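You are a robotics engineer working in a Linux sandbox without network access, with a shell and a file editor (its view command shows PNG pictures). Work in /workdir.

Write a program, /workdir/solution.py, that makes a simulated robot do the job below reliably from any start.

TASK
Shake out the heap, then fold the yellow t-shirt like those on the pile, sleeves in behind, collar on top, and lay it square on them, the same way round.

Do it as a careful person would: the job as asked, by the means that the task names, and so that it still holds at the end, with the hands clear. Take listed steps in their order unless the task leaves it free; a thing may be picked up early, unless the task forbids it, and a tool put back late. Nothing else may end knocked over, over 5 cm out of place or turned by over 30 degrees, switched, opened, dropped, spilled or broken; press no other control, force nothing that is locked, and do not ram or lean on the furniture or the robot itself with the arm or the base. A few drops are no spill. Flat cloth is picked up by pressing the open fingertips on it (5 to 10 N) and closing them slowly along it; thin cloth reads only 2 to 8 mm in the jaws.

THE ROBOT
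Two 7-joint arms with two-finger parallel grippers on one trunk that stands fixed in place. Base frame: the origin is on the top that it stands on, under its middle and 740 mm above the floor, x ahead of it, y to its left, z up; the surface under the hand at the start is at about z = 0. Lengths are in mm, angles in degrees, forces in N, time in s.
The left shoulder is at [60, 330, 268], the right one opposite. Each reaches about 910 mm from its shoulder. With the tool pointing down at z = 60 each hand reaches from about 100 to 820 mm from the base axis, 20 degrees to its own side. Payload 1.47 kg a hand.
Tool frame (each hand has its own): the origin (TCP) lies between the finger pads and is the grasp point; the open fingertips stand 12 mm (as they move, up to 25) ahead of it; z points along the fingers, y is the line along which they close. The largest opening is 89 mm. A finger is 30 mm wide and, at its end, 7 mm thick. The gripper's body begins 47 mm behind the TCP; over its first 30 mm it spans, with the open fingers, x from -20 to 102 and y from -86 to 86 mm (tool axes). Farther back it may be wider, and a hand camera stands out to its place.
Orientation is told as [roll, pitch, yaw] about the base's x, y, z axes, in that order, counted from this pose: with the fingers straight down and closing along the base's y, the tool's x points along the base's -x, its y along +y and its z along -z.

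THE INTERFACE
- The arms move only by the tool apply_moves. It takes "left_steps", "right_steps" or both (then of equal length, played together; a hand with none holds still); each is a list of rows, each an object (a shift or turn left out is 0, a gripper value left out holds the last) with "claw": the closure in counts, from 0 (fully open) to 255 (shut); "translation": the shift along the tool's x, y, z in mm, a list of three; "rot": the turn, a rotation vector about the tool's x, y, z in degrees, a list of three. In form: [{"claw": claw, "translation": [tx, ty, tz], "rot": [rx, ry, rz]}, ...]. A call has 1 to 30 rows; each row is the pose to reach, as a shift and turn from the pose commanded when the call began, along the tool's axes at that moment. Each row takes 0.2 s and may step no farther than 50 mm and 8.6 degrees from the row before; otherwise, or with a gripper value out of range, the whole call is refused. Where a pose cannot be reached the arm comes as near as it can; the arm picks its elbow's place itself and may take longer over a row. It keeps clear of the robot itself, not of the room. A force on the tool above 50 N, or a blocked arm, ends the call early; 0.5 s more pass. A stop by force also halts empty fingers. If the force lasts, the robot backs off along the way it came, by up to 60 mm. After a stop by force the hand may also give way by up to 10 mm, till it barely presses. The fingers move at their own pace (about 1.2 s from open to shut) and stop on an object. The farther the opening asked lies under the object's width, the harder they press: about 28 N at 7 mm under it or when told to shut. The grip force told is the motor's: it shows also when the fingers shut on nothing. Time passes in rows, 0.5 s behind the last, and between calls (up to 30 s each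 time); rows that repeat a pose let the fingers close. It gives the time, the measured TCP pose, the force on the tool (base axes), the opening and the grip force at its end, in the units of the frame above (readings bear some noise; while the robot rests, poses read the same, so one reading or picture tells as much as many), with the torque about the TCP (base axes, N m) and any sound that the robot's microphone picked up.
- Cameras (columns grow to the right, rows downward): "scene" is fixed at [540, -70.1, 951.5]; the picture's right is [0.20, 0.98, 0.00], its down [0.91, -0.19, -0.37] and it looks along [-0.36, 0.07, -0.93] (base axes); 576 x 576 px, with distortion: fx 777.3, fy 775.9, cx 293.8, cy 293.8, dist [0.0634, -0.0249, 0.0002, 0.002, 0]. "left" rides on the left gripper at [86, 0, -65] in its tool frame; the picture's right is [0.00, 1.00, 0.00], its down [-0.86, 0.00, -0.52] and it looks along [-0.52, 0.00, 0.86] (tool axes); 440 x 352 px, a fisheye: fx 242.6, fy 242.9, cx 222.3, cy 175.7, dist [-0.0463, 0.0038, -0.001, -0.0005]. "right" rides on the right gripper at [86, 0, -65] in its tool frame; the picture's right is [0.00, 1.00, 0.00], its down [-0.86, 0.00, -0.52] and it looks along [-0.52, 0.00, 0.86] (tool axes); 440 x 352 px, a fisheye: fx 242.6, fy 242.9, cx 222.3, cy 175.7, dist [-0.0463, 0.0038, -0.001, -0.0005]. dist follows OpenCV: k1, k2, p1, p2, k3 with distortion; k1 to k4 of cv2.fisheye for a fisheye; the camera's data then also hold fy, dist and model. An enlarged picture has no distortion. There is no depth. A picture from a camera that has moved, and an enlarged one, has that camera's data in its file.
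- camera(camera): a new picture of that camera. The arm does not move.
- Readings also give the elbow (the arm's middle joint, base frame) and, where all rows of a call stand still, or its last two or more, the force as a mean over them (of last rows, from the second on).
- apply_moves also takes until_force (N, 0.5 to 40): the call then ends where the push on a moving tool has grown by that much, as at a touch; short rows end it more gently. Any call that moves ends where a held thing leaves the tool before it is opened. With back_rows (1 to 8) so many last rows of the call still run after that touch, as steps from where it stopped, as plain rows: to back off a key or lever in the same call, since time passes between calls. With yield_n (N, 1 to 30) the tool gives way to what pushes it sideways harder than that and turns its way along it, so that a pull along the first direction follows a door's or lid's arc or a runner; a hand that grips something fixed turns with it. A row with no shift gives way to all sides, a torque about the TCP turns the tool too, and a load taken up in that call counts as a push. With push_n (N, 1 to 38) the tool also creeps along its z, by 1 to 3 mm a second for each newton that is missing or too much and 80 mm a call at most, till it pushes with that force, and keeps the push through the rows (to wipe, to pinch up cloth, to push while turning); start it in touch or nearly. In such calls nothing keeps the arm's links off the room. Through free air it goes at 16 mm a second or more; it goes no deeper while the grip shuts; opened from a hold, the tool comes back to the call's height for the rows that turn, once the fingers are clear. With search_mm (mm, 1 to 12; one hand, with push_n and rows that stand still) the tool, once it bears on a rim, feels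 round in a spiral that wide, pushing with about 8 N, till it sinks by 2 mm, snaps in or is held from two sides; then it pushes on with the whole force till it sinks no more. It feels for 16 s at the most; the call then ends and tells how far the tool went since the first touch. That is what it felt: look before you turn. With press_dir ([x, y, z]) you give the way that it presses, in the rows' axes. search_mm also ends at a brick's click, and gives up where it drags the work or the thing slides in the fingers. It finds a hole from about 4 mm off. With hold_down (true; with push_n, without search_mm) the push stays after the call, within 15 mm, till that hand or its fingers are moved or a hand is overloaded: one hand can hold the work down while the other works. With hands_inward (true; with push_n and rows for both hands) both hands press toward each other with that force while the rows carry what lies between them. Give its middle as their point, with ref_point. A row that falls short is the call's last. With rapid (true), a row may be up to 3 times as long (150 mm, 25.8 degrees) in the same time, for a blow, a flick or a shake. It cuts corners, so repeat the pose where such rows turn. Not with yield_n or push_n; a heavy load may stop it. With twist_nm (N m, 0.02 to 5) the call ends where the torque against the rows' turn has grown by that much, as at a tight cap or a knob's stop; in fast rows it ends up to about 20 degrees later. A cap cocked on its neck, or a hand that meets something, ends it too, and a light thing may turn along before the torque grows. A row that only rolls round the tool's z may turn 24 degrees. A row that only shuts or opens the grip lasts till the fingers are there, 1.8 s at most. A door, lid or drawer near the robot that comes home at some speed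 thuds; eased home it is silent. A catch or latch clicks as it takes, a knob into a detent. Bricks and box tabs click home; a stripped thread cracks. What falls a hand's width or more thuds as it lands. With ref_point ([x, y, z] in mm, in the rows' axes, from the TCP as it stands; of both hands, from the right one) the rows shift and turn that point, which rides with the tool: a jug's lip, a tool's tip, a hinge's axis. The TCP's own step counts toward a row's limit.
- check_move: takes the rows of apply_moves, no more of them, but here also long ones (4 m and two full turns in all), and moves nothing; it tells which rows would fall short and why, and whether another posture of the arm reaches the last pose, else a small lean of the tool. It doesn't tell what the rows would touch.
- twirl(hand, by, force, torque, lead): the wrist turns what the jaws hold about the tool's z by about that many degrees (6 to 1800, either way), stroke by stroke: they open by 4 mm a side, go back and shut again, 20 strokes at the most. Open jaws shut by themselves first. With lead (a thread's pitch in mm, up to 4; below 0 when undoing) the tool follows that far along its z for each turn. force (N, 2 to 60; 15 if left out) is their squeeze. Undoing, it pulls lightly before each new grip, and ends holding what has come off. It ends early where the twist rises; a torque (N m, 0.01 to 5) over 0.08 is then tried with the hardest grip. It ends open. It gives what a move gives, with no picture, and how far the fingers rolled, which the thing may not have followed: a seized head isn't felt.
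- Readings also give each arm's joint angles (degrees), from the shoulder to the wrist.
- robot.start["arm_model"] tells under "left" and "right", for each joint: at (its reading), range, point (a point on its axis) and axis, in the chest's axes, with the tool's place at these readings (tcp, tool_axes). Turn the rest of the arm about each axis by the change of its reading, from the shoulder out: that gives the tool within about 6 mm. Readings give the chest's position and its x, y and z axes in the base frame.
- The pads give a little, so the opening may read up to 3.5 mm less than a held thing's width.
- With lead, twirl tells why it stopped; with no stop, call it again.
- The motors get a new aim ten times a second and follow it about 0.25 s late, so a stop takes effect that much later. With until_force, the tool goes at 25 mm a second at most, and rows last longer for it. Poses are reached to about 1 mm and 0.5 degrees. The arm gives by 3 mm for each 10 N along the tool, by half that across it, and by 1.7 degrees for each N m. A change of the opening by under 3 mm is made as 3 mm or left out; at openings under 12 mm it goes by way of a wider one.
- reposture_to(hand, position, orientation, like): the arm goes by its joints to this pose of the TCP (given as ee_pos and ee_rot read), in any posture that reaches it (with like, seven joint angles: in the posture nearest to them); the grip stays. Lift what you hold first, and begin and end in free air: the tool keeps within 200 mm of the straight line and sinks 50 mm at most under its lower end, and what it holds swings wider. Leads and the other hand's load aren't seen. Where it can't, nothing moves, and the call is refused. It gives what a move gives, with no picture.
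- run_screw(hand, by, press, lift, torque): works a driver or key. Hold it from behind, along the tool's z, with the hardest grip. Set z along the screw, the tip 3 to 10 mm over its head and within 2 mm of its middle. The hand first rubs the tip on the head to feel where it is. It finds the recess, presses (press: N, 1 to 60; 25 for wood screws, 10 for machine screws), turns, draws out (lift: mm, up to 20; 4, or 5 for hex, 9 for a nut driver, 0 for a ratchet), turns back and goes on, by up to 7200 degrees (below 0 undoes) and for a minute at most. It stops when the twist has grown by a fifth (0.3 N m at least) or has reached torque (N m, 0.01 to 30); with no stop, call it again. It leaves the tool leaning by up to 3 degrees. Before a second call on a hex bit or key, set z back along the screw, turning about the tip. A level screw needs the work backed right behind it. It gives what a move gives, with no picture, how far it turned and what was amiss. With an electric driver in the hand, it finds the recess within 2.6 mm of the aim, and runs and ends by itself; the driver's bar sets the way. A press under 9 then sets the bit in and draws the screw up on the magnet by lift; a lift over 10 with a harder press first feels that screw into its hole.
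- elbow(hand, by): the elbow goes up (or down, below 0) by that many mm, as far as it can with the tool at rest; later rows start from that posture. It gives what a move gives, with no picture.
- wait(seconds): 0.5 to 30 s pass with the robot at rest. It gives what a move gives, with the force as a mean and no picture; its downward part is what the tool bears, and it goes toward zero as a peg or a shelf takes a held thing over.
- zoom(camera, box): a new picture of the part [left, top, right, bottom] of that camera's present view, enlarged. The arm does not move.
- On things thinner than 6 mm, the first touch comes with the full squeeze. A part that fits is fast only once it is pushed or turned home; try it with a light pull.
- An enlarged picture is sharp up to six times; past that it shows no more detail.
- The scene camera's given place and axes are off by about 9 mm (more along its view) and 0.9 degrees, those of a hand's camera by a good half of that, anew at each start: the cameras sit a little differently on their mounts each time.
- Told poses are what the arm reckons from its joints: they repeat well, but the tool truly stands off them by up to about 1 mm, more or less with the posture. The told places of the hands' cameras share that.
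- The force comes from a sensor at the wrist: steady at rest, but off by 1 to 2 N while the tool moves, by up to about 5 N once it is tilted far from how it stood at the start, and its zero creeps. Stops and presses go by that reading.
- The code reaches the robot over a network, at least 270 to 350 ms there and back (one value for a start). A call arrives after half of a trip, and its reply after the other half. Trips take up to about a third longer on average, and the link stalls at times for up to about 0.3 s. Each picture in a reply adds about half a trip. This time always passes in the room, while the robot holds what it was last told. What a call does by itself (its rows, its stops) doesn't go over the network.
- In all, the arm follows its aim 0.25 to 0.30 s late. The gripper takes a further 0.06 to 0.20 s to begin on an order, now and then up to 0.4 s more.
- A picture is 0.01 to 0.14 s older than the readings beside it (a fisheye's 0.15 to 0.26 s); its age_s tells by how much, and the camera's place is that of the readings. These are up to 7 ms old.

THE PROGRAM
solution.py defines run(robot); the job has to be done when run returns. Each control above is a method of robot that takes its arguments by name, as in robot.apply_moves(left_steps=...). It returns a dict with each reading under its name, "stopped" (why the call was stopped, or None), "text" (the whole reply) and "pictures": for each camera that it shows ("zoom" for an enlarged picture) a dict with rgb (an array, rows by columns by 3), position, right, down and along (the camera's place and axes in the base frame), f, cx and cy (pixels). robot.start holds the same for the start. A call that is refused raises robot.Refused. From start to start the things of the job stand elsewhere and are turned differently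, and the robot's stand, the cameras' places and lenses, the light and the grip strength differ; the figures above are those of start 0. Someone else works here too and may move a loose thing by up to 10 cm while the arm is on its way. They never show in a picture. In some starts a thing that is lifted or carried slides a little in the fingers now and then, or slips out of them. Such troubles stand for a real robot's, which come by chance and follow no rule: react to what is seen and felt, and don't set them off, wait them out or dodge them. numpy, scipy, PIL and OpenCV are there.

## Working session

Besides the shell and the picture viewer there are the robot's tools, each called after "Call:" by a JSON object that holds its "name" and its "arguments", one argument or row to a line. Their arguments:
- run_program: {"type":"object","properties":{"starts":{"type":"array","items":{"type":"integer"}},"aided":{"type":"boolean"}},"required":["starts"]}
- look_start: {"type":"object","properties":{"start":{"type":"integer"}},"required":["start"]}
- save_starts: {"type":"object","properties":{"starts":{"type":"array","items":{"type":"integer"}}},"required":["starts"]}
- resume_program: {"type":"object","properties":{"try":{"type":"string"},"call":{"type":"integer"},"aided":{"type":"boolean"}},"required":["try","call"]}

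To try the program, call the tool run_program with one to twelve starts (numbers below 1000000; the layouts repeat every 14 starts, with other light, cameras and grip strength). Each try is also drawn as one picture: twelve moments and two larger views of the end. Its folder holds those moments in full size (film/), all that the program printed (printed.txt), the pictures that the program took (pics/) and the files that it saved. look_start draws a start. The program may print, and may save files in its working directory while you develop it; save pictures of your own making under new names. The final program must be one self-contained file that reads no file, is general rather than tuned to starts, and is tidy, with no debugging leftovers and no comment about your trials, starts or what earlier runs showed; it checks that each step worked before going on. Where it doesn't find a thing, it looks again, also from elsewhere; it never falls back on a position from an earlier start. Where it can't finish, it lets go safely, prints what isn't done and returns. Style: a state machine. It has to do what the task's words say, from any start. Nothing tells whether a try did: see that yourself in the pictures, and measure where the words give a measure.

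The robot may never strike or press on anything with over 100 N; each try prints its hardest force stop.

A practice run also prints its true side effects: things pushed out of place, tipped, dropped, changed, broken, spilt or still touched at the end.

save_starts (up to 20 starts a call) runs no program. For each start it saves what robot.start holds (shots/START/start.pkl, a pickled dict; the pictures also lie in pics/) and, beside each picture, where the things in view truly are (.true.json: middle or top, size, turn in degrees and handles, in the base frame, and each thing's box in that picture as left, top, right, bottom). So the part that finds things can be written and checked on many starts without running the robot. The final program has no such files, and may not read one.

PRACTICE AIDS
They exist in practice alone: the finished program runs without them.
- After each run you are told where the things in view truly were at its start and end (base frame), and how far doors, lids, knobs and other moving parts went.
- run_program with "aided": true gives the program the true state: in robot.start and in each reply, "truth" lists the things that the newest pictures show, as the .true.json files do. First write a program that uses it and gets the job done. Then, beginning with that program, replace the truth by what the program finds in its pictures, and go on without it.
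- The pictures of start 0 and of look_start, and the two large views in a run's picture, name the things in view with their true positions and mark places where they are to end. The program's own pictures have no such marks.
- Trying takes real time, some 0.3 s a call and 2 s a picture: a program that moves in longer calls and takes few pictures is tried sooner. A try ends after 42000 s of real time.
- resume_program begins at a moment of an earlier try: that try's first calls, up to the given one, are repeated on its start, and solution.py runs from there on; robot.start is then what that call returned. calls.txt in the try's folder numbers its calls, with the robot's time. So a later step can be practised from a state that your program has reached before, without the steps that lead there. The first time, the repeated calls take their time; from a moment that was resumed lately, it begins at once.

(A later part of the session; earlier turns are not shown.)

```bash
cd /workdir && cat src/p2_vision.py
```

```text
# ---------------------------------------------------------------------------------------------
# Seeing: pictures are redrawn as maps of a level plane, and shapes are measured on these.

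MAP_CORNER = np.array([660.0, 560.0])   # x and y of a map's first pixel
MAP_SIZE = (960, 540)
PIXEL = 1.5
YELLOW, RED = (11, 32, 135), (-12, 9, 105)      # ranges of hue, and the least saturation
HEM_PER_WIDTH = 1.65                    # a shirt's width, in widths of a folded one
SHOULDER_PER_WIDTH = 0.645              # and the length of its shoulder, out to the line of its side


def to_pixels(xy):
    return ((MAP_CORNER - np.asarray(xy)) / PIXEL)[..., ::-1]


def to_plane(pixels):
    return MAP_CORNER - np.asarray(pixels, float)[..., ::-1] * PIXEL


def disc(radius):
    size = 2 * int(radius / PIXEL) + 1
    return cv2.getStructuringElement(cv2.MORPH_ELLIPSE, (size, size))


def plane_to_picture(picture, frame, height):
    """The homography from a map's pixels to those of an enlarged picture."""
    axes = np.array([picture["right"], picture["down"], picture["along"]]) @ frame.T
    lens = np.array([[picture["f"], 0, picture["cx"]], [0, picture["f"], picture["cy"]], [0, 0, 1]])
    corner = np.r_[MAP_CORNER, height] - frame @ picture["position"]
    return lens @ axes @ np.c_[[0, -PIXEL, 0], [-PIXEL, 0, 0], corner]


def remounted(picture, error):
    """A picture's camera data set right by the turn and shift of the camera on its mount."""
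    axes = np.array([picture["right"], picture["down"], picture["along"]])
    right, down, along = Rotation.from_rotvec(error[:3], degrees=True).as_matrix() @ axes
    return {**picture, "right": right, "down": down, "along": along,
            "position": picture["position"] + error[3:] @ axes}


class View:
    """An enlarged picture as a map of the plane at some height."""

    def __init__(self, picture, frame, height):
        self.rgb = cv2.warpPerspective(
            np.ascontiguousarray(picture["rgb"]), plane_to_picture(picture, frame, height), MAP_SIZE,
            flags=cv2.INTER_LINEAR | cv2.WARP_INVERSE_MAP)
        self.hue, self.colour, self.light = cv2.split(
            cv2.cvtColor(cv2.GaussianBlur(self.rgb, (3, 3), 0), cv2.COLOR_RGB2HSV))

    def tinted(self, low, high, colour):
        hue = (self.hue.astype(int) - low) % 180 <= high - low
        return (hue & (self.colour > colour) & (self.light > 22)).astype(np.uint8)

    def shapes(self, mask):
        mask = cv2.morphologyEx(mask, cv2.MORPH_CLOSE, disc(3))
        mask = cv2.morphologyEx(mask, cv2.MORPH_OPEN, disc(3))
        contours = cv2.findContours(mask, cv2.RETR_EXTERNAL, cv2.CHAIN_APPROX_NONE)[0]
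        contours = [c for c in contours if cv2.contourArea(c) * PIXEL ** 2 > 6000]
        return sorted((Shape(c) for c in contours), key=lambda s: -s.area)

    def shirt(self, edge):
        """The largest yellow shape on this side of the table's edge."""
        yellow = self.tinted(*YELLOW)
        yellow[:int(to_pixels((edge + 70, 0))[1])] = 0
        return next((shape for shape in self.shapes(yellow) if shape.centre[0] < edge - 20), None)

    def pile(self):
        """The red shape that is most like a folded shirt."""
        for shape in self.shapes(self.tinted(*RED)):
            if 170 < shape.size.min() and shape.size.max() < 300 and shape.fill > 0.8:
                return shape
        return None

    def print_area(self, shape):
        """How much of the red print on the shirt's front shows within a shape."""
        return float((self.tinted(*RED) & cv2.erode(shape.mask, disc(9))).sum()) * PIXEL ** 2

    def red_beside(self, pile):
        """A generous mask of the red things other than the pile."""
        return cv2.dilate(self.tinted(*RED) & ~cv2.dilate(pile.mask, disc(14)), disc(10))

    def pile_beside(self, shape, other_red):
        """How far the pile shows beside a shape that lies on it."""
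        both = self.shapes(self.tinted(*RED) & ~other_red | cv2.dilate(shape.mask, disc(3)))
        return shape.outside(min(both, key=lambda s: s.outside(shape.centre)).points).max()

    def dark_lines(self, shape, fine, coarse):
        """The points well within a shape, from its middle, and how much darker each is than its surroundings."""
        light = np.log(self.light + 8.0)
        lines = np.maximum(cv2.GaussianBlur(light, (0, 0), coarse) - cv2.GaussianBlur(light, (0, 0), fine), 0)
        inner = np.argwhere(cv2.erode(shape.mask, disc(16)))
        return to_plane(inner[:, ::-1]) - shape.centre, lines[tuple(inner.T)]

    def crease_area(self, shape, collar_way):
        """How much of a folded shirt, away from its collar, is a crease or the edge of a shifted layer."""
        offsets, values = self.dark_lines(shape, 0.8, 2.2)
        off_collar = np.linalg.norm(offsets - collar_way * shape.size.max() / 2, axis=1) > 88
        return float((values[off_collar] > 0.05).sum()) * PIXEL ** 2

    def collar_way(self, shape):
        """The way from a folded shirt's middle to the side with the collar's seams."""
        offsets, values = self.dark_lines(shape, 1.2, 4)
        ways = [heading(shape.angle + turn) for turn in (0, 90, 180, 270)]
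        scores = [np.mean(values[(offsets @ w > 35) & (np.abs(offsets @ leftward(w)) < 45)] ** 2) for w in ways]
        return ways[np.argmax(scores)]


def far_edge(views):
    """Bearing and distance of the line at which the blue top ends over the green floor."""
    points, normals = [], []
    for view in views:
        blue = cv2.GaussianBlur(view.tinted(88, 125, 35).astype(np.float32), (0, 0), 2.5)
        green = cv2.GaussianBlur(view.tinted(36, 87, 35).astype(np.float32), (0, 0), 2.5)
        at = np.nonzero((np.abs(blue - green) < 0.25) & (blue + green > 0.7))
        points.append(to_plane(np.c_[at[1], at[0]]))
        normals.append(np.stack([slope[at] for slope in np.gradient(blue - green)], 1))
    points, normals = np.vstack(points), np.vstack(normals)
    normals /= np.linalg.norm(normals, axis=1, keepdims=True) + 1e-9
    best = np.zeros(len(points), bool)
    for angle in np.arange(-65, 65.5, 1.0):
        distance = points @ heading(angle)
        facing = (normals @ heading(angle) > 0.9) & (distance > 250)
        if facing.any():
            counts = np.convolve(np.bincount((distance[facing] / 4).astype(int)), np.ones(3), "same")
            on_line = facing & (np.abs(distance - 4 * counts.argmax() - 2) < 6)
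            best = on_line if on_line.sum() > best.sum() else best
    if best.sum() < 150:
        return None
    dx, dy, x, y = cv2.fitLine(points[best].astype(np.float32), cv2.DIST_HUBER, 0, 0.01, 0.01).ravel()
    angle = nearest(bearing((dx, dy)) - 90, 0, 180)
    return angle, float(np.array([x, y]) @ heading(angle))


def mount_errors(shots, frame, edge):
    """How each hand's camera sits on its mount: the errors with which all maps of the table agree."""
    spread = np.array([0.6, 0.6, 0.6, 4.0, 4.0, 4.0])
    ahead = to_plane(np.c_[np.zeros(MAP_SIZE[1]), np.arange(MAP_SIZE[1])])[:, :1]
    errors = {hand: np.zeros(6) for hand in HANDS}

    def marks(picture, blur):
        """Where the top is blue and where it bears light lines, and where it is bare enough to tell."""
        view = View(picture, frame, 0)
        blue, green = view.tinted(86, 115, 45), view.tinted(36, 85, 30)
        blue &= view.light > 0.6 * np.median(view.light[blue > 0])
        bare = cv2.erode(cv2.morphologyEx(blue | green, cv2.MORPH_CLOSE, disc(3)), disc(6))
        bare = (bare * (ahead > 75) * (ahead < edge + 40)).astype(np.float32)
        light = np.log(view.light + np.float32(8))
        lines = np.clip(8 * (light - cv2.medianBlur(light, 5)), 0, 1) * (ahead < edge - 12)
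        layers = np.dstack([blue * bare, lines * bare, bare]).astype(np.float32)
        layers = cv2.GaussianBlur(layers, (0, 0), blur / PIXEL)
        return layers[..., :2] / (layers[..., 2:] + 1e-4), layers[..., 2] > 0.7

    for blur in (14, 14, 8, 8, 4, 4, 2.5, 2.5, 2.5):
        step = max(2, int(blur / PIXEL / 1.5))
        rows, columns = np.mgrid[0:MAP_SIZE[1]:step, 0:MAP_SIZE[0]:step]
        pixels = np.stack([columns, rows], -1).astype(float)
        maps = []
        for hand, raw in shots:
            picture = remounted(raw, errors[hand])
            values, seen = marks(picture, blur)
            down, across = (slope[::step, ::step] for slope in np.gradient(values, axis=(0, 1)))
            back = np.linalg.inv(plane_to_picture(picture, frame, 0))
            change = np.zeros(rows.shape + (2, 12), np.float32)
            for k, nudge in enumerate(np.diag(spread)):
                moved = back @ plane_to_picture(remounted(raw, errors[hand] + nudge), frame, 0)
                flow = cv2.perspectiveTransform(pixels, moved) - pixels
                change[..., 6 * HANDS.index(hand) + k] = across * flow[..., :1] + down * flow[..., 1:]
            maps.append((values[::step, ::step], seen[::step, ::step], change))
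        slopes, misfits = [], []
        for (values, seen, change), (values2, seen2, change2) in itertools.combinations(maps, 2):
            both = seen & seen2
            slopes.append((change[both] - change2[both]).reshape(-1, 12))
            misfits.append((values[both] - values2[both]).ravel())
        slopes, misfits = np.vstack(slopes), np.concatenate(misfits)
        weighted = slopes.T * (4 / (1 + (misfits / 0.25) ** 2))
        now = np.concatenate([errors[hand] / spread for hand in HANDS])
        now -= np.linalg.solve(weighted @ slopes + np.eye(12), weighted @ misfits + now)
        errors = {"left": now[:6] * spread, "right": now[6:] * spread}
    return errors


@dataclass
class Tip:
    index: int      # of its point in the outline
    xy: object
    way: object     # where it points
    cover: float    # the cloth's share of a disc round it


@dataclass
class Edge:
    left: Tip       # as seen from inside the shape
    right: Tip
    out: object
    span: float
    dent: float
    bulge: float


@dataclass
class Neck:
    xy: object
    up: object
    misfit: float

    def side_line(self, side, half_shirt):
        out = side * leftward(self.up)
        return Line(out, self.xy @ out + half_shirt)


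class Shape:
    """The outline of a piece of cloth."""

    def __init__(self, contour):
        self.mask = cv2.drawContours(np.zeros(MAP_SIZE[::-1], np.uint8), [contour], -1, 1, -1)
        self.pixels = contour[:, 0]
        self.points = to_plane(self.pixels)
        self.area = cv2.contourArea(contour) * PIXEL ** 2
        centre, size, self.angle = cv2.minAreaRect(self.points.astype(np.float32))
        self.centre, self.size = np.array(centre), np.array(size)
        self.fill = self.area / self.size.prod()

    def outside(self, xy):
        """How far points lie outside the rectangle round the shape."""
        axes = np.array([heading(self.angle), heading(self.angle + 90)])
        return (np.abs((xy - self.centre) @ axes.T) - self.size / 2).max(-1)

    def tips(self, radius=50):
        """The corners and points that stand out, the sharpest first."""
        kernel = disc(radius).astype(np.float32)
        cover = cv2.filter2D(self.mask.astype(np.float32), -1, kernel / kernel.sum())
        cover = cover[self.pixels[:, 1], self.pixels[:, 0]]
        cloth = to_plane(np.argwhere(self.mask)[:, ::-1])
        tips = []
        for i in np.argsort(cover):
            if cover[i] > 0.42:
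                break
            if all(np.linalg.norm(self.points[i] - tip.xy) > radius for tip in tips):
                near = cloth[np.linalg.norm(cloth - self.points[i], axis=1) < radius]
                tips.append(Tip(i, self.points[i], unit(self.points[i] - near.mean(0)), cover[i]))
        return tips

    def end(self, way):
        """The tip that lies farthest one way."""
        index = np.argmax(self.points @ way)
        xy = self.points[index]
        near = self.points[np.linalg.norm(self.points - xy, axis=1) < 50]
        return Tip(index, xy, unit(xy - near.mean(0)), 0.0)

    def reach(self, way, across):
        """How far the outline goes one way, at some offsets to the left of that way."""
        depth, offset = self.points @ way, self.points @ leftward(way)
        return np.array([depth[np.abs(offset - a) < 2].max(initial=-1e4) for a in np.atleast_1d(across)])

    def side(self, way, start, end):
        """The straight line fitted to the outline's side that faces one way, between two points."""
        across = np.linspace(start @ leftward(way), end @ leftward(way), 24)
        depth = self.reach(way, across)
        slope, level = np.polyfit(across, depth, 1)
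        normal = unit(way - slope * leftward(way))
        return Line(normal, level * (normal @ way), np.abs(depth - slope * across - level).max())

    def neck(self, up, across, half, search=60):
        """The collar's middle near some offset: the outline dips there and is mirrored about it."""
        steps = np.arange(0, half, 3.0)
        for _ in range(2):
            offsets = across + np.arange(-search - half, search + half, 1.5)
            depth = self.reach(up, offsets)
            fits = []
            for centre in across + np.arange(-search, search, 1.5):
                left, right = (np.interp(centre + side * steps, offsets, depth) for side in (1, -1))
                slope = (left - right) @ steps / (2 * steps @ steps)
                mean = (left + right) / 2
                dip = mean[(steps > 40) & (steps < 70)].max() - mean[0]
                misfit = np.abs(left - right - 2 * slope * steps).mean() - 0.2 * np.std(mean)
                if min(left.min(), right.min()) > -1e3 and 4 < dip < 35:
                    fits.append((misfit, centre, slope, left[0]))
            if not fits:
                return None
            misfit, centre, slope, level = min(fits)
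            xy = up * level + leftward(up) * centre
            up = unit(up - slope * leftward(up))
            across, search = xy @ leftward(up), 20
        return Neck(xy, up, misfit) if misfit < 1.5 else None

    def far_neck(self):
        """The neck of a shirt whose shoulders lie open on the side away from the robot."""
        ups = [heading(angle) for angle in (-20, 0, 20)]
        necks = [self.neck(up, self.centre @ leftward(up), 115, 150) for up in ups]
        return min((n for n in necks if n and n.up[0] > 0.7), key=lambda n: n.misfit, default=None)

    def edges(self):
        """Each two tips, with the way that the outline between them faces and how far it strays."""
        tips = sorted(self.tips(), key=lambda tip: tip.index)
        for a, b in itertools.permutations(tips, 2):
            part = np.roll(self.points, -a.index, 0)[:(b.index - a.index) % len(self.points) + 1]
            out = -leftward(unit(b.xy - a.xy))
            stray = (part - a.xy) @ out
            yield Edge(b, a, out, np.linalg.norm(b.xy - a.xy), -stray.min(), stray.max())

    def hem(self, width):
        """The straight edge of about this length, away from the robot, with a square corner at each end."""
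        def square(tip, way):
            return 0.19 < tip.cover < 0.34 and tip.way @ unit(way) > 0.9

        found = [e for e in self.edges() if abs(e.span / width - 1) < 0.12 and max(e.dent, e.bulge) < 22
                 and e.out[0] > -0.4
                 and square(e.left, e.out + leftward(e.out)) and square(e.right, e.out - leftward(e.out))]
        return min(found, key=lambda e: max(e.dent, e.bulge) + 100 * abs(e.span / width - 1), default=None)

    def free_edges(self):
        """The edges away from the robot whose ends may be two neighbouring corners, the likeliest first."""
        found = [e for e in self.edges() if 195 < e.span < 500 and e.out[0] > -0.4 and e.dent < 45 and e.bulge < 90]
        return sorted(found, key=lambda e: e.left.cover + e.right.cover - 0.15 * e.out[0]
                      + (4 * e.dent + e.bulge - e.span) / 1000)


@dataclass
class Line:
    normal: object
    level: float
    rough: float = 0.0      # the outline's largest distance from it

    def shifted(self, by):
        return Line(self.normal, self.level + by)

    def beyond(self, xy):
        return np.asarray(xy) @ self.normal - self.level

    def meet(self, other):
        return np.linalg.solve([self.normal, other.normal], [self.level, other.level])


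class Packet:
    """A shirt that is folded in half, with its collar about some way."""

    def __init__(self, shape, way):
        self.way = heading(nearest(shape.angle, bearing(way), 90))
        depth, left = shape.points @ self.way, leftward(self.way)
        self.fold = shape.side(-self.way, shape.centre - 70 * left, shape.centre + 70 * left)
        start, middle, end = (self.way * at for at in (depth.min() + 20, depth.min() + 140, depth.max() - 65))
        self.sides = [shape.side(out, start, middle) for out in (left, -left)]      # left and right of that way
        self.rough = max(self.fold.rough, *(shape.side(out, start, end).rough for out in (left, -left)))
        self.length, self.width = np.ptp(depth), np.ptp(shape.points @ left)
        self.flare = self.width - np.ptp(shape.points[depth < depth.min() + 70] @ left)     # past the fold's ends


class Crosswise:
    """A shirt that lies along the table's edge with its hem to the right."""

    def __init__(self, shape, folded_width, sides_folded=False):
        self.out = np.array([1.0, 0])
        far_points = shape.points[shape.points[:, 0] > shape.centre[0] - 30]
        for _ in range(2):
            self.axis = leftward(self.out)
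            first, self.top = (far_points @ self.axis).min(), (shape.points @ self.axis).max()
            start, shoulder, armpit = (self.axis * at for at in (first + 45, self.top - 60, self.top - 270))
            self.near = shape.side(-self.out, start, shoulder)
            self.far = shape.side(self.out, start, shoulder if sides_folded else armpit)
            self.out = unit(self.far.normal - self.near.normal * sides_folded)
        self.axis = leftward(self.out)
        first, self.top = (far_points @ self.axis).min(), (shape.points @ self.axis).max()
        corner = self.far.meet(Line(self.axis, first))
        self.hem = shape.side(-self.axis, corner - 25 * self.out, corner - 175 * self.out)
        self.length = self.top - self.hem.meet(self.far.shifted(-100)) @ self.axis
        self.ends = {"right": Line(self.axis, first + 30), "left": Line(self.axis, self.top - 50)}
        self.widths = {hand: -self.near.beyond(self.far.meet(end)) for hand, end in self.ends.items()}
        self.beyond = self.far.beyond(shape.points).max()      # the sleeve, or what sticks out
        self.hem_skew = abs(angle_between(self.hem.normal, -self.axis))
        self.taper = abs(angle_between(self.far.normal, -self.near.normal))
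        neck = shape.neck(self.axis, self.near.level - folded_width / 2, 75, 45)
        self.collar = -float(self.near.beyond(neck.xy)) if neck else np.inf     # from the near side
        far_half = self.far.beyond(shape.points) > -HEM_PER_WIDTH * folded_width / 2
        off_peak = shape.points - shape.points[np.argmax(np.where(far_half, shape.points @ self.axis, -np.inf))]
        on_shoulder = np.abs(np.linalg.norm(off_peak, axis=1) - SHOULDER_PER_WIDTH * folded_width) < 2
        shoulder = shape.points[np.argmax(np.where(on_shoulder, off_peak @ self.out, -np.inf))]
        self.sleeve_seam = Line(self.far.normal, shoulder @ self.far.normal)    # the far side's line up there
```

```bash
cd /workdir && sed -n 1,420p src/p3_task.py
```

```text
# ---------------------------------------------------------------------------------------------
# The job: a state machine. Each state returns the next one.

VIEW_BOX = [60, 0, 380, 270]    # the part of a hand camera's picture that the fingers leave free
CLOTH_TOP = 4.0
PILE_RIM = 6.0                  # the pile's rounded rim, which its outline leaves out
COLLAR_RIM = 4.0                # and so much more where the collars lie
JAWS = 42.0                     # opening with which a pinch begins
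BITE = 25.0                     # how far inside an edge the inner finger lands
CUFF_OUT = 45.0                 # how far outside the line of the shirt's side a sleeve is held to fold it in
RIM = 6.0                       # what an outline adds to the cloth's true width
LOOP = 8.0                      # cloth that a fold's bend takes up
FLAP_LEAN = 30.0
FLAP_END = 22.0                 # height at which a side is let go
HALF_END = 34.0                 # and the hem
TRAIL_HEIGHTS = [0, 45, 70, 100, 142, 200, 280, 340]    # a hand that drags cloth at such a height ...
TRAIL_GAINS = [0, 10, 22, 42, 75, 127, 208, 275]        # ... draws it so much farther than on the table
HANG = 485.0                    # height of the hands when the shirt is shaken
SIDE_HANG = 440.0
HEM_HANG = 470.0                # how far the shirt hangs down from its hem
STRETCH = 25.0                  # how much the cloth gives when it is drawn taut
SIDE_SLACK = 12.0
HEM_TURN = -75.0                # how the hand at the hem's corner turns to hold the shirt by its side

# While the sides are folded, the left hand works at the shoulders and the right one at the hem.
EXTRA_WIDTHS = {"left": 14.0, "right": -17.0}           # the hem is folded narrower, so that it stays hidden
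GOOD_WIDTHS = {"left": (-13, 28), "right": (-36, 6)}    # by how much each end may be wider than the pile
FLAP_ERRORS = {"left": -1.0, "right": 4.0}              # by how much each hand folds in too little
TWISTED_ERRORS = {"left": 24.0, "right": -36.0}         # and with some of the hem wound round the fingers

CARRY_INSET = 32.0              # how far inside its sides the folded shirt is held
CARRY_BITE = 40.0               # and how far from its fold
CARRY_JAWS = 64.0
CARRY_Z = 3.5                   # height of the fingertips on all its layers
ALL_LAYERS = 4.8                # the least opening of a hand that holds them
CARRY_LEAN = 14.0               # how far the hands lean apart to have room
MOST_SKEW = 40.0
PULL = 15.0                     # how far the collar is drawn back over the pile, which smooths the shirt
SWING = ((150, 0), (0, 0), (12, 15), (30, 70), (45, 110))   # the hands' way: back from its turn, and down
PAT_SPOTS = np.array([(-92, -55), (-92, 55), (20, 55), (20, -55)])  # from the middle: to the collar, and aside
MOST_DRAPES = 5
MOST_STEPS = 200

HEAPED, LAID, CROSSWISE, ONE_SIDE_FOLDED, SIDES_FOLDED, FOLDED = range(6)


@dataclass
class Grip:
    """A pinch: the inner finger lands on the spot, the outer one sweeps in from the way outward."""
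    spot: object
    out: object
    jaws: float = JAWS
    z: float = 0.3
    yaw: float = 0.0
    loop: float = 20.0      # cloth that a fold takes up, in its bend and under the fingertips
    twist: float = 0.0      # how the hand turns during a fold
    lean: float = FLAP_LEAN     # and how it leans at the end
    skew: float = 0.0       # how far the pinch is turned from square to the edge
    smooths: bool = True    # whether the opened fingers stroke the edge flat after a fold
    outside: float = 0.0    # on a sleeve: how far outside the line of the shirt's side


def turned_yaws(grips, across):
    """The hands' yaws once they have turned the line from the right grip to the left one to a way."""
    turn = angle_between(grips["left"].spot - grips["right"].spot, across)
    return {hand: grip.yaw + turn for hand, grip in grips.items()}


def pinch_legs(grips):
    """Press the open fingertips on the cloth and close them slowly along it."""
    starts = {hand: grip.spot + grip.out * grip.jaws / 2 for hand, grip in grips.items()}
    inner, outer = (pick(starts, key=lambda hand: np.linalg.norm(starts[hand])) for pick in (min, max))
    apart, stops = starts[outer] - starts[inner], [(starts, 110), (starts, 22)]
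    if 0 < np.linalg.norm(apart) < 200:     # so that they do not brush past each other, one comes from outside
        stops = [({**starts, outer: starts[inner] + 230 * unit(apart)}, 130), (starts, 70), (starts, 22)]
    legs = [Leg({h: Aim(places[h], g.z + z, g.yaw, level=True) for h, g in grips.items()},
                {h: g.jaws for h, g in grips.items()}) for places, z in stops]
    for i, share in enumerate([1, 0.75, 0.5, 0.25, 0, 0, 0]):
        aims = {}
        for hand, grip in grips.items():
            opening = share * grip.jaws
            drawn_back = np.interp(opening, [0, 8, 19, 33, 47, 61], [0.6, 0, -0.3, 0.1, 1.3, 3.9])
            xy = grip.spot + grip.out * (opening / 2 + 0.6 * (i == 5))
            aims[hand] = Aim(xy, grip.z - drawn_back, grip.yaw, None)
        legs.append(Leg(aims, {h: share * g.jaws for h, g in grips.items()}, pace=8, rest=int(i == 0)))
    return legs


def parting_legs(aims, away=(0, 0), still=()):
    """Open the fingers where they are and draw them off the cloth; some may only rise."""
    def leg(out, up, leans, **how):
        return Leg({h: Aim(a.xy + np.multiply(away, out * (h not in still)), a.z + up, a.yaw, leans(a))
                    for h, a in aims.items()}, **how)

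    return [leg(0, 3, lambda aim: None, jaws={h: 40 for h in aims}, rest=2),
            leg(26, 16, lambda aim: aim.lean, pace=15), leg(28, 95, lambda aim: (0, 0))]


def fold_legs(grips, line, height):
    """Carry the grips over a line and let them go on its other side."""
    legs = []
    for angle in (40, 90, 135, 180):
        aims, share = {}, angle / 180
        for hand, grip in grips.items():
            radius = line.beyond(grip.spot)
            xy = grip.spot + line.normal * (radius * (np.cos(np.radians(angle)) - 1) + grip.loop * share)
            z = 0.75 * radius * np.sin(np.radians(angle)) + height * share
            aims[hand] = Aim(xy, z, grip.yaw + grip.twist * min(angle / 135, 1),
                             line.normal * grip.lean * max(2 * share - 1, 0))
        legs.append(Leg(aims, pace=28))
    return legs + parting_legs(legs[-1].aims, -line.normal, [h for h, g in grips.items() if not g.smooths])


class Job:
    def __init__(self, robot):
        self.robot = robot
        self.arms = Arms(robot)
        self.errors = {hand: np.zeros(6) for hand in HANDS}
        self.edge = self.middle = self.fold_line = self.sleeve_inset = None
        self.pile = self.other_red = self.target = self.collar_way = self.width = self.length = None
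        self.shirt = self.lay = None
        self.surveyed = False
        self.stage = HEAPED
        self.by_hem = False         # whether the hands are thought to hold the hem
        self.hang = 0.0             # how far the shirt is thought to hang down from them
        self.lifts = self.turns = 0
        self.flap_errors = dict(FLAP_ERRORS)
        self.grip_errors = None     # the flap errors for the way in which the shirt's side is held
        self.smooth = False         # whether the side by which it was taken lay smooth
        self.drape_error = np.array([-6.0, -3.0])   # how far from its aim a draped shirt comes to lie
        self.drapes = 0
        self.tried_tips = []
        self.setbacks = Counter()
        self.undone = "the table was not surveyed"

    def run(self):
        state = self.survey
        for _ in range(MOST_STEPS):
            if state is None:
                break
            try:
                state = state()
            except (Setback, ValueError, self.robot.Refused) as setback:
                print(f"{state.__name__}: {str(setback).splitlines()[0]}")
                self.setbacks[state.__name__] += 1
                if self.setbacks[state.__name__] % 3 == 0:
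                    self.stage = HEAPED
                state = self.break_free if state == self.let_go else self.let_go
        else:
            with suppress(Setback, self.robot.Refused):
                self.let_go()
        print(f"Not done: {self.undone}." if self.undone else "The shirt lies folded on the pile.")

    # Looking

    def picture(self, hand):
        return self.robot.zoom(camera=hand, box=VIEW_BOX)["pictures"]["zoom"]

    def see(self, hand, height=CLOTH_TOP):
        return View(remounted(self.picture(hand), self.errors[hand]), self.arms.frame, height)

    def lookout(self, shift=0, height=440):
        return Aim((max(self.edge - 210, 215), self.middle + shift), height, 180, (15, 0))

    def aside(self, hand, clear_of=None):
        """Where an idle hand waits, out of the view and away from a place."""
        away = 370 if clear_of is None else max(370, SIDE[hand] * (clear_of[1] - self.middle) + 330)
        x = max(self.edge - 30, self.arms.arm[hand].shoulder[0] + 220)
        return Aim((x, self.middle + SIDE[hand] * away), 330, 180)

    def travel(self, aims, jaws=None):
        """Move both hands through the air: together or one after the other, whichever is clearer."""
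        ways = [[Leg(aims, jaws or {})]]
        if len(aims) == 2 and not self.arms.keeps(ways[0], 12):
            for hand in HANDS:
                ways.append([Leg({hand: aims[hand]}, jaws or {}), Leg({OTHER[hand]: aims[OTHER[hand]]})])
                ways.append([Leg({hand: self.aside(hand)}, jaws or {})]
                            + [Leg({h: aims[h]}) for h in (OTHER[hand], hand)])
            ways = [self.arms.best(ways, lambda legs: legs, -5) or ways[0]]
        self.arms.move(ways[0])

    def stand_back(self):
        """Bring the left camera over the work and the right hand out of its view."""
        aims = {"left": self.lookout(10), "right": self.aside("right")}
        self.travel(aims, {hand: 89 for hand in HANDS})
        for hand in HANDS:
            self.arms.settle(hand, self.arms.pose[hand])

    def look_at_pile(self, height=PILE_TOP):
        centre = self.pile.centre
        self.travel({"left": self.aside("left"),
                     "right": Aim(centre + [40, 0], 340, self.arms.easy_yaw("right", centre), (8, 0))},
                    {"right": 89})
        return self.see("right", height)

    def note_pile(self, view):
        pile = view.pile()
        if pile is not None:
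            self.pile = self.arms.pile = pile
            self.other_red = view.red_beside(pile)
            self.collar_way = view.collar_way(pile)
            self.target = pile.centre + self.collar_way * COLLAR_RIM / 2
            self.length = np.ptp(pile.points @ self.collar_way) + 2 * PILE_RIM + COLLAR_RIM
            self.width = np.ptp(pile.points @ leftward(self.collar_way)) + 2 * PILE_RIM
        return pile is not None

    def lay_out(self):
        """Choose the free part of the table on which the shirt is spread and folded.

        On a short table the far sleeve hangs over the edge and holds the shirt back as it is laid
        down, so the other sleeve is then held farther in.
        """
        self.middle = max(self.pile.points[:, 1].max() + 250,
                          min(-25, 1.2 * (self.arms.arm["left"].shoulder[1] - 330)))
        self.fold_line = float(np.interp(self.edge, [400, 450, 500], [92, 144, 175]))
        self.sleeve_inset = float(np.interp(self.edge, [400, 440], [24, 0]))

    @property
    def half_shirt(self):
        return HEM_PER_WIDTH * self.width / 2

    # Handling cloth

    def tip_grip(self, tip):
        spot = tip.xy - 36 * tip.way
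        return Grip(spot, tip.way, 50, PILE_TOP + CARRY_Z if self.pile.outside(spot) < 0 else Grip.z)

    def sleeve_grip(self, shape, side, up, most=0.0, off_edge=5.0):
        """The grip on a sleeve's upper edge, up to some way outside the line of the shirt's side."""
        top, sign = (shape.points @ up).max(), side.normal @ leftward(up)
        for outside in np.arange(most, min(most, 0) - 26, -4):
            line = side.shifted(outside)
            reach = shape.reach(up, [sign * line.level, sign * (line.level + 12)])
            spot = line.meet(Line(up, reach[0] - BITE - 2))
            if reach.min() > top - 120 and spot[0] < self.edge - off_edge and self.pile.outside(spot) > 45:
                loose = min(CUFF_OUT - outside, 32)     # a longer loose cuff is drawn and turned in more
                return Grip(spot, up, loop=40 - 0.4 * loose, twist=-70 - 0.6 * loose, smooths=False, outside=outside)
        return None

    def far_side_grips(self, sleeve_out, off_edge=5.0):
        """The grips on the far sleeve, and on the far side as near to the hem as there is cloth and room."""
        lay = self.lay
        across = lay.far.shifted(-BITE).meet(lay.hem.shifted(-19)) @ lay.axis + np.arange(0, 60, 6)
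        spots = np.outer(across, lay.axis) + np.outer(self.shirt.reach(lay.out, across) - BITE, lay.out)
        good = (self.shirt.reach(lay.out, across - 10) > lay.far.level - 18) & (self.pile.outside(spots) > 40)
        return {"left": self.sleeve_grip(self.shirt, lay.sleeve_seam, lay.axis, sleeve_out, off_edge),
                "right": Grip(spots[np.argmax(good)], lay.out)}

    def choose_grips(self, pairings, legs_of, least=0):
        """Of some ways to share out grips, and the two yaws of each hand, the easiest for the arms."""
        options = []
        for grips in (p for p in pairings if all(p.values())):
            choices = [self.arms.yaws(h, g.spot, g.out) for h, g in grips.items()]
            for yaws in itertools.product(*choices):
                options.append({h: replace(g, yaw=yaw) for (h, g), yaw in zip(grips.items(), yaws)})
        return self.arms.best(options, lambda grips: pinch_legs(grips) + legs_of(grips), least)

    def pinch(self, grips):
        if grips is None:
            raise Setback("the cloth is out of reach")
        self.arms.move(pinch_legs(grips))
        self.check_hold(grips)

    def holds(self, hand):
        return 0.9 < self.arms.opening(hand) < 22

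    def check_hold(self, hands):
        for hand in hands:
            if not self.holds(hand):
                raise Setback(f"the {hand} hand holds no cloth")

    def release(self, hands, away=(0, 0)):
        poses = {h: self.arms.pose[h] for h in hands}
        self.arms.move(parting_legs({h: Aim(p[:2], p[2], p[5]) for h, p in poses.items()}, away))

    def yaws(self):
        return {hand: self.arms.pose[hand][5] for hand in HANDS}

    def pair(self, x, z, span, yaws, lean=(0, 0), shift=0, **leg):
        """A leg that holds the hands abreast; x and z are one value, or one for each hand."""
        return Leg({h: Aim((x, self.middle + shift + SIDE[h] * span / 2), z, yaws[h], lean)
                    for h, x, z in zip(HANDS, np.broadcast_to(x, 2), np.broadcast_to(z, 2))}, **leg)

    def lift_legs(self, grips, height):
        """Raise two grips and bring them abreast, turning the cloth between them as needed."""
        left, right = (grips[h].spot for h in HANDS)
        span, turn = min(np.linalg.norm(left - right), 320), angle_between(left - right, (0, 1))
        centre = (left + right) / 4 + np.array([self.edge - 60, self.middle]) / 2
        across = heading(90 - turn / 2) * span / 2
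        return [Leg({h: Aim(g.spot, g.z + 120, g.yaw) for h, g in grips.items()}),
                Leg({h: Aim(centre + SIDE[h] * across, 310, g.yaw + turn / 2) for h, g in grips.items()}),
                self.pair(self.edge - 60, height, span - 15, turned_yaws(grips, (0, 1)))]

    def stretch(self, height, most):
        """Draw the hands apart till the cloth between them is taut; tells its length at ease."""
        self.check_hold(HANDS)
        if not self.arms.move([self.pair(self.edge - 60, height, most, self.yaws(), pace=8)], until_force=3):
            raise Setback("the cloth did not come taut")
        return self.arms.pose["left"][1] - self.arms.pose["right"][1] - STRETCH

    def shake(self, height, span):
        swings = [(0, 0), (90, -40), (-40, 0), (90, -40), (-40, 0), (0, 0)]
        legs = [self.pair(self.edge - 60 + x, height + z, span, self.yaws(), pace=140) for x, z in swings]
        legs[-1].rest = 2
        self.arms.move(legs, rapid=True)
        self.check_hold(HANDS)

    def drag_legs(self, height, span, yaws, flat_x, least_x, shift=0):
        """Hang the cloth over the table's edge and draw it smooth over that.

        It ends lying as if the hands had drawn it along the table to some x; they rise instead of
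        coming nearer than the least x.
        """
        gain = np.maximum(np.subtract(least_x, flat_x), 10)
        return [self.pair(self.edge + 45, height - 60, span, yaws, shift=shift),
                self.pair(self.edge + 45, 170, span, yaws, shift=shift),
                self.pair(self.edge - 90 + flat_x - np.max(flat_x), 80, span, yaws, shift=shift),
                self.pair(flat_x + gain, np.interp(gain, TRAIL_GAINS, TRAIL_HEIGHTS), span, yaws, shift=shift, pace=36)]

    def lay_legs(self, span, yaws, hang, least_x=180, shift=0, end_height=65):
        """Lay down a shirt that hangs some way down, so that its lower end lies flat on the table."""
        span = min(span, 440)
        legs = self.drag_legs(HANG, span, yaws, self.edge - hang, least_x, shift=shift)
        return legs + [self.pair(legs[-1].aims["left"].xy[0] + 10, end_height, span, yaws, shift=shift)]

    def hem_lay_legs(self, span, yaws):
        """The same for a shirt that hangs by its hem: its right sleeve is to lie clear of the pile."""
        return self.lay_legs(span, yaws, HEM_HANG, shift=float(np.clip(40 - self.middle, 0, 40)), end_height=140)

    def side_lay_legs(self, span, yaws, errors, least_x=170):
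        """Lay down the shirt that hangs by its side, and fold that side back over it."""
        flaps = np.array([self.half_shirt - BITE - (self.width + EXTRA_WIDTHS[h]) / 2 + errors[h] for h in HANDS])
        legs = self.drag_legs(SIDE_HANG, span, yaws, self.fold_line - flaps, least_x)
        legs += [self.pair(self.fold_line + 14, 55, span - SIDE_SLACK / 2, yaws, (-FLAP_LEAN / 2, 0), pace=28),
                 self.pair(self.fold_line + flaps - LOOP, FLAP_END, span - SIDE_SLACK, yaws, (-FLAP_LEAN, 0), pace=20)]
        return legs + parting_legs(legs[-1].aims, (1, 0))

    # States

    def survey(self):
        """Find the table's far edge and the pile, and set the hands' cameras right."""
        arms = self.arms
        poses = {"left": np.array([320, 0, 420, 15, 0, 180.0]), "right": np.array([500, -380, 340, 0, 0, 180.0])}
        postures = {h: arms.arm[h].upright(poses[h]) for h in HANDS}
        first = max(HANDS, key=lambda h: min(arms.swing_gap(h, postures[h], arms.joints(OTHER[h])),
                                             arms.swing_gap(OTHER[h], postures[OTHER[h]], postures[h])))
        for hand in (first, OTHER[first]):
            arms.settle(hand, poses[hand])
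        for shift in ((0, 0), (60, -90), (60, 110)):
            arms.move([Leg({h: Aim(p[:2] + shift, p[2], p[5], p[3:5]) for h, p in poses.items()})])
            shots = [(hand, self.picture(hand)) for hand in HANDS]
            table = far_edge([View(picture, arms.frame, 0) for _, picture in shots])
            if table is not None:
                arms.set_room(*table, None)
                if any(self.note_pile(View(picture, arms.frame, PILE_TOP)) for _, picture in shots[::-1]):
                    break
                arms.set_room(0.0, None, None)
        else:
            self.undone = "the table's edge or the pile was not found"
            return None
        self.edge = table[1]
        self.lay_out()

        x, y = self.edge - 150, self.middle
        for hand, aim in (("left", Aim((x, y + 90), 330, 250, (0, 15))),
                          ("left", Aim((x, y + 40), 260, 110, (0, -12))),
                          ("right", Aim((x, y - 30), 380, 250, (5, 14))),
                          ("right", Aim((x, y - 30), 300, 160, (12, -4)))):
            self.travel({hand: aim, OTHER[hand]: self.aside(OTHER[hand])})
            shots.append((hand, self.picture(hand)))
        self.errors = mount_errors(shots, arms.frame, self.edge)
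        angle, self.edge = far_edge([View(remounted(picture, self.errors[hand]), np.eye(3), 0)
                                     for hand, picture in shots]) or table
        arms.set_room(angle, self.edge, self.pile)
        self.note_pile(self.look_at_pile())
        self.lay_out()
        self.surveyed = True
        return self.assess

    def assess(self):
        """Look at the shirt and take the next step that its shape allows."""
        self.undone = "the shirt is not folded and laid on the pile"
        self.stand_back()
        view = self.see("left")
        shirt = self.shirt = view.shirt(self.edge)
        if shirt is None:
            return self.search
        if self.stage == HEAPED:
            return self.spread
        if self.stage == FOLDED and shirt.size.max() < self.length + 40 and shirt.fill > 0.8:
            return self.carry
        if np.ptp(shirt.points[:, 1]) > 1.65 * self.length:
            step = self.next_fold(view)
            if step:
                return step
        self.lifts += 1
        return self.take_edge if self.lifts % 7 or shirt.hem(2 * self.half_shirt) else self.spread

    def next_fold(self, view):
        """The step for a shirt that may lie along the table's edge, or None if it is not fit for any."""
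        if self.stage >= SIDES_FOLDED:
            lay = self.lay = Crosswise(self.shirt, self.width, sides_folded=True)
            if (max(lay.near.rough, lay.far.rough) < 14 and lay.beyond < 12 and lay.hem.rough < 20
                    and all(low < lay.widths[h] - self.width < high for h, (low, high) in GOOD_WIDTHS.items())):
                return self.fold_in_half
        lay = self.lay = Crosswise(self.shirt, self.width)
        self.smooth = lay.far.rough < 10 and lay.hem.rough < 13 and lay.hem_skew < 10
        passable = self.stage > LAID and max(lay.far.rough, lay.hem.rough, lay.hem_skew) < 22 and lay.beyond < 130
        if not passable and not (self.smooth and 30 < lay.beyond < 115):
            return None
        if (self.stage == ONE_SIDE_FOLDED and self.smooth
                and abs(lay.widths["left"] - lay.collar - self.half_shirt - RIM) < 15):
            self.learn_flaps()
            if (lay.near.rough < 13 and lay.taper < 5 and abs(2 * lay.collar - self.width - EXTRA_WIDTHS["left"]) < 24
                    and view.print_area(self.shirt) < 150):
                return self.fold_far_side
        self.turns += 1
        return self.turn_over if self.turns % 7 else None
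```

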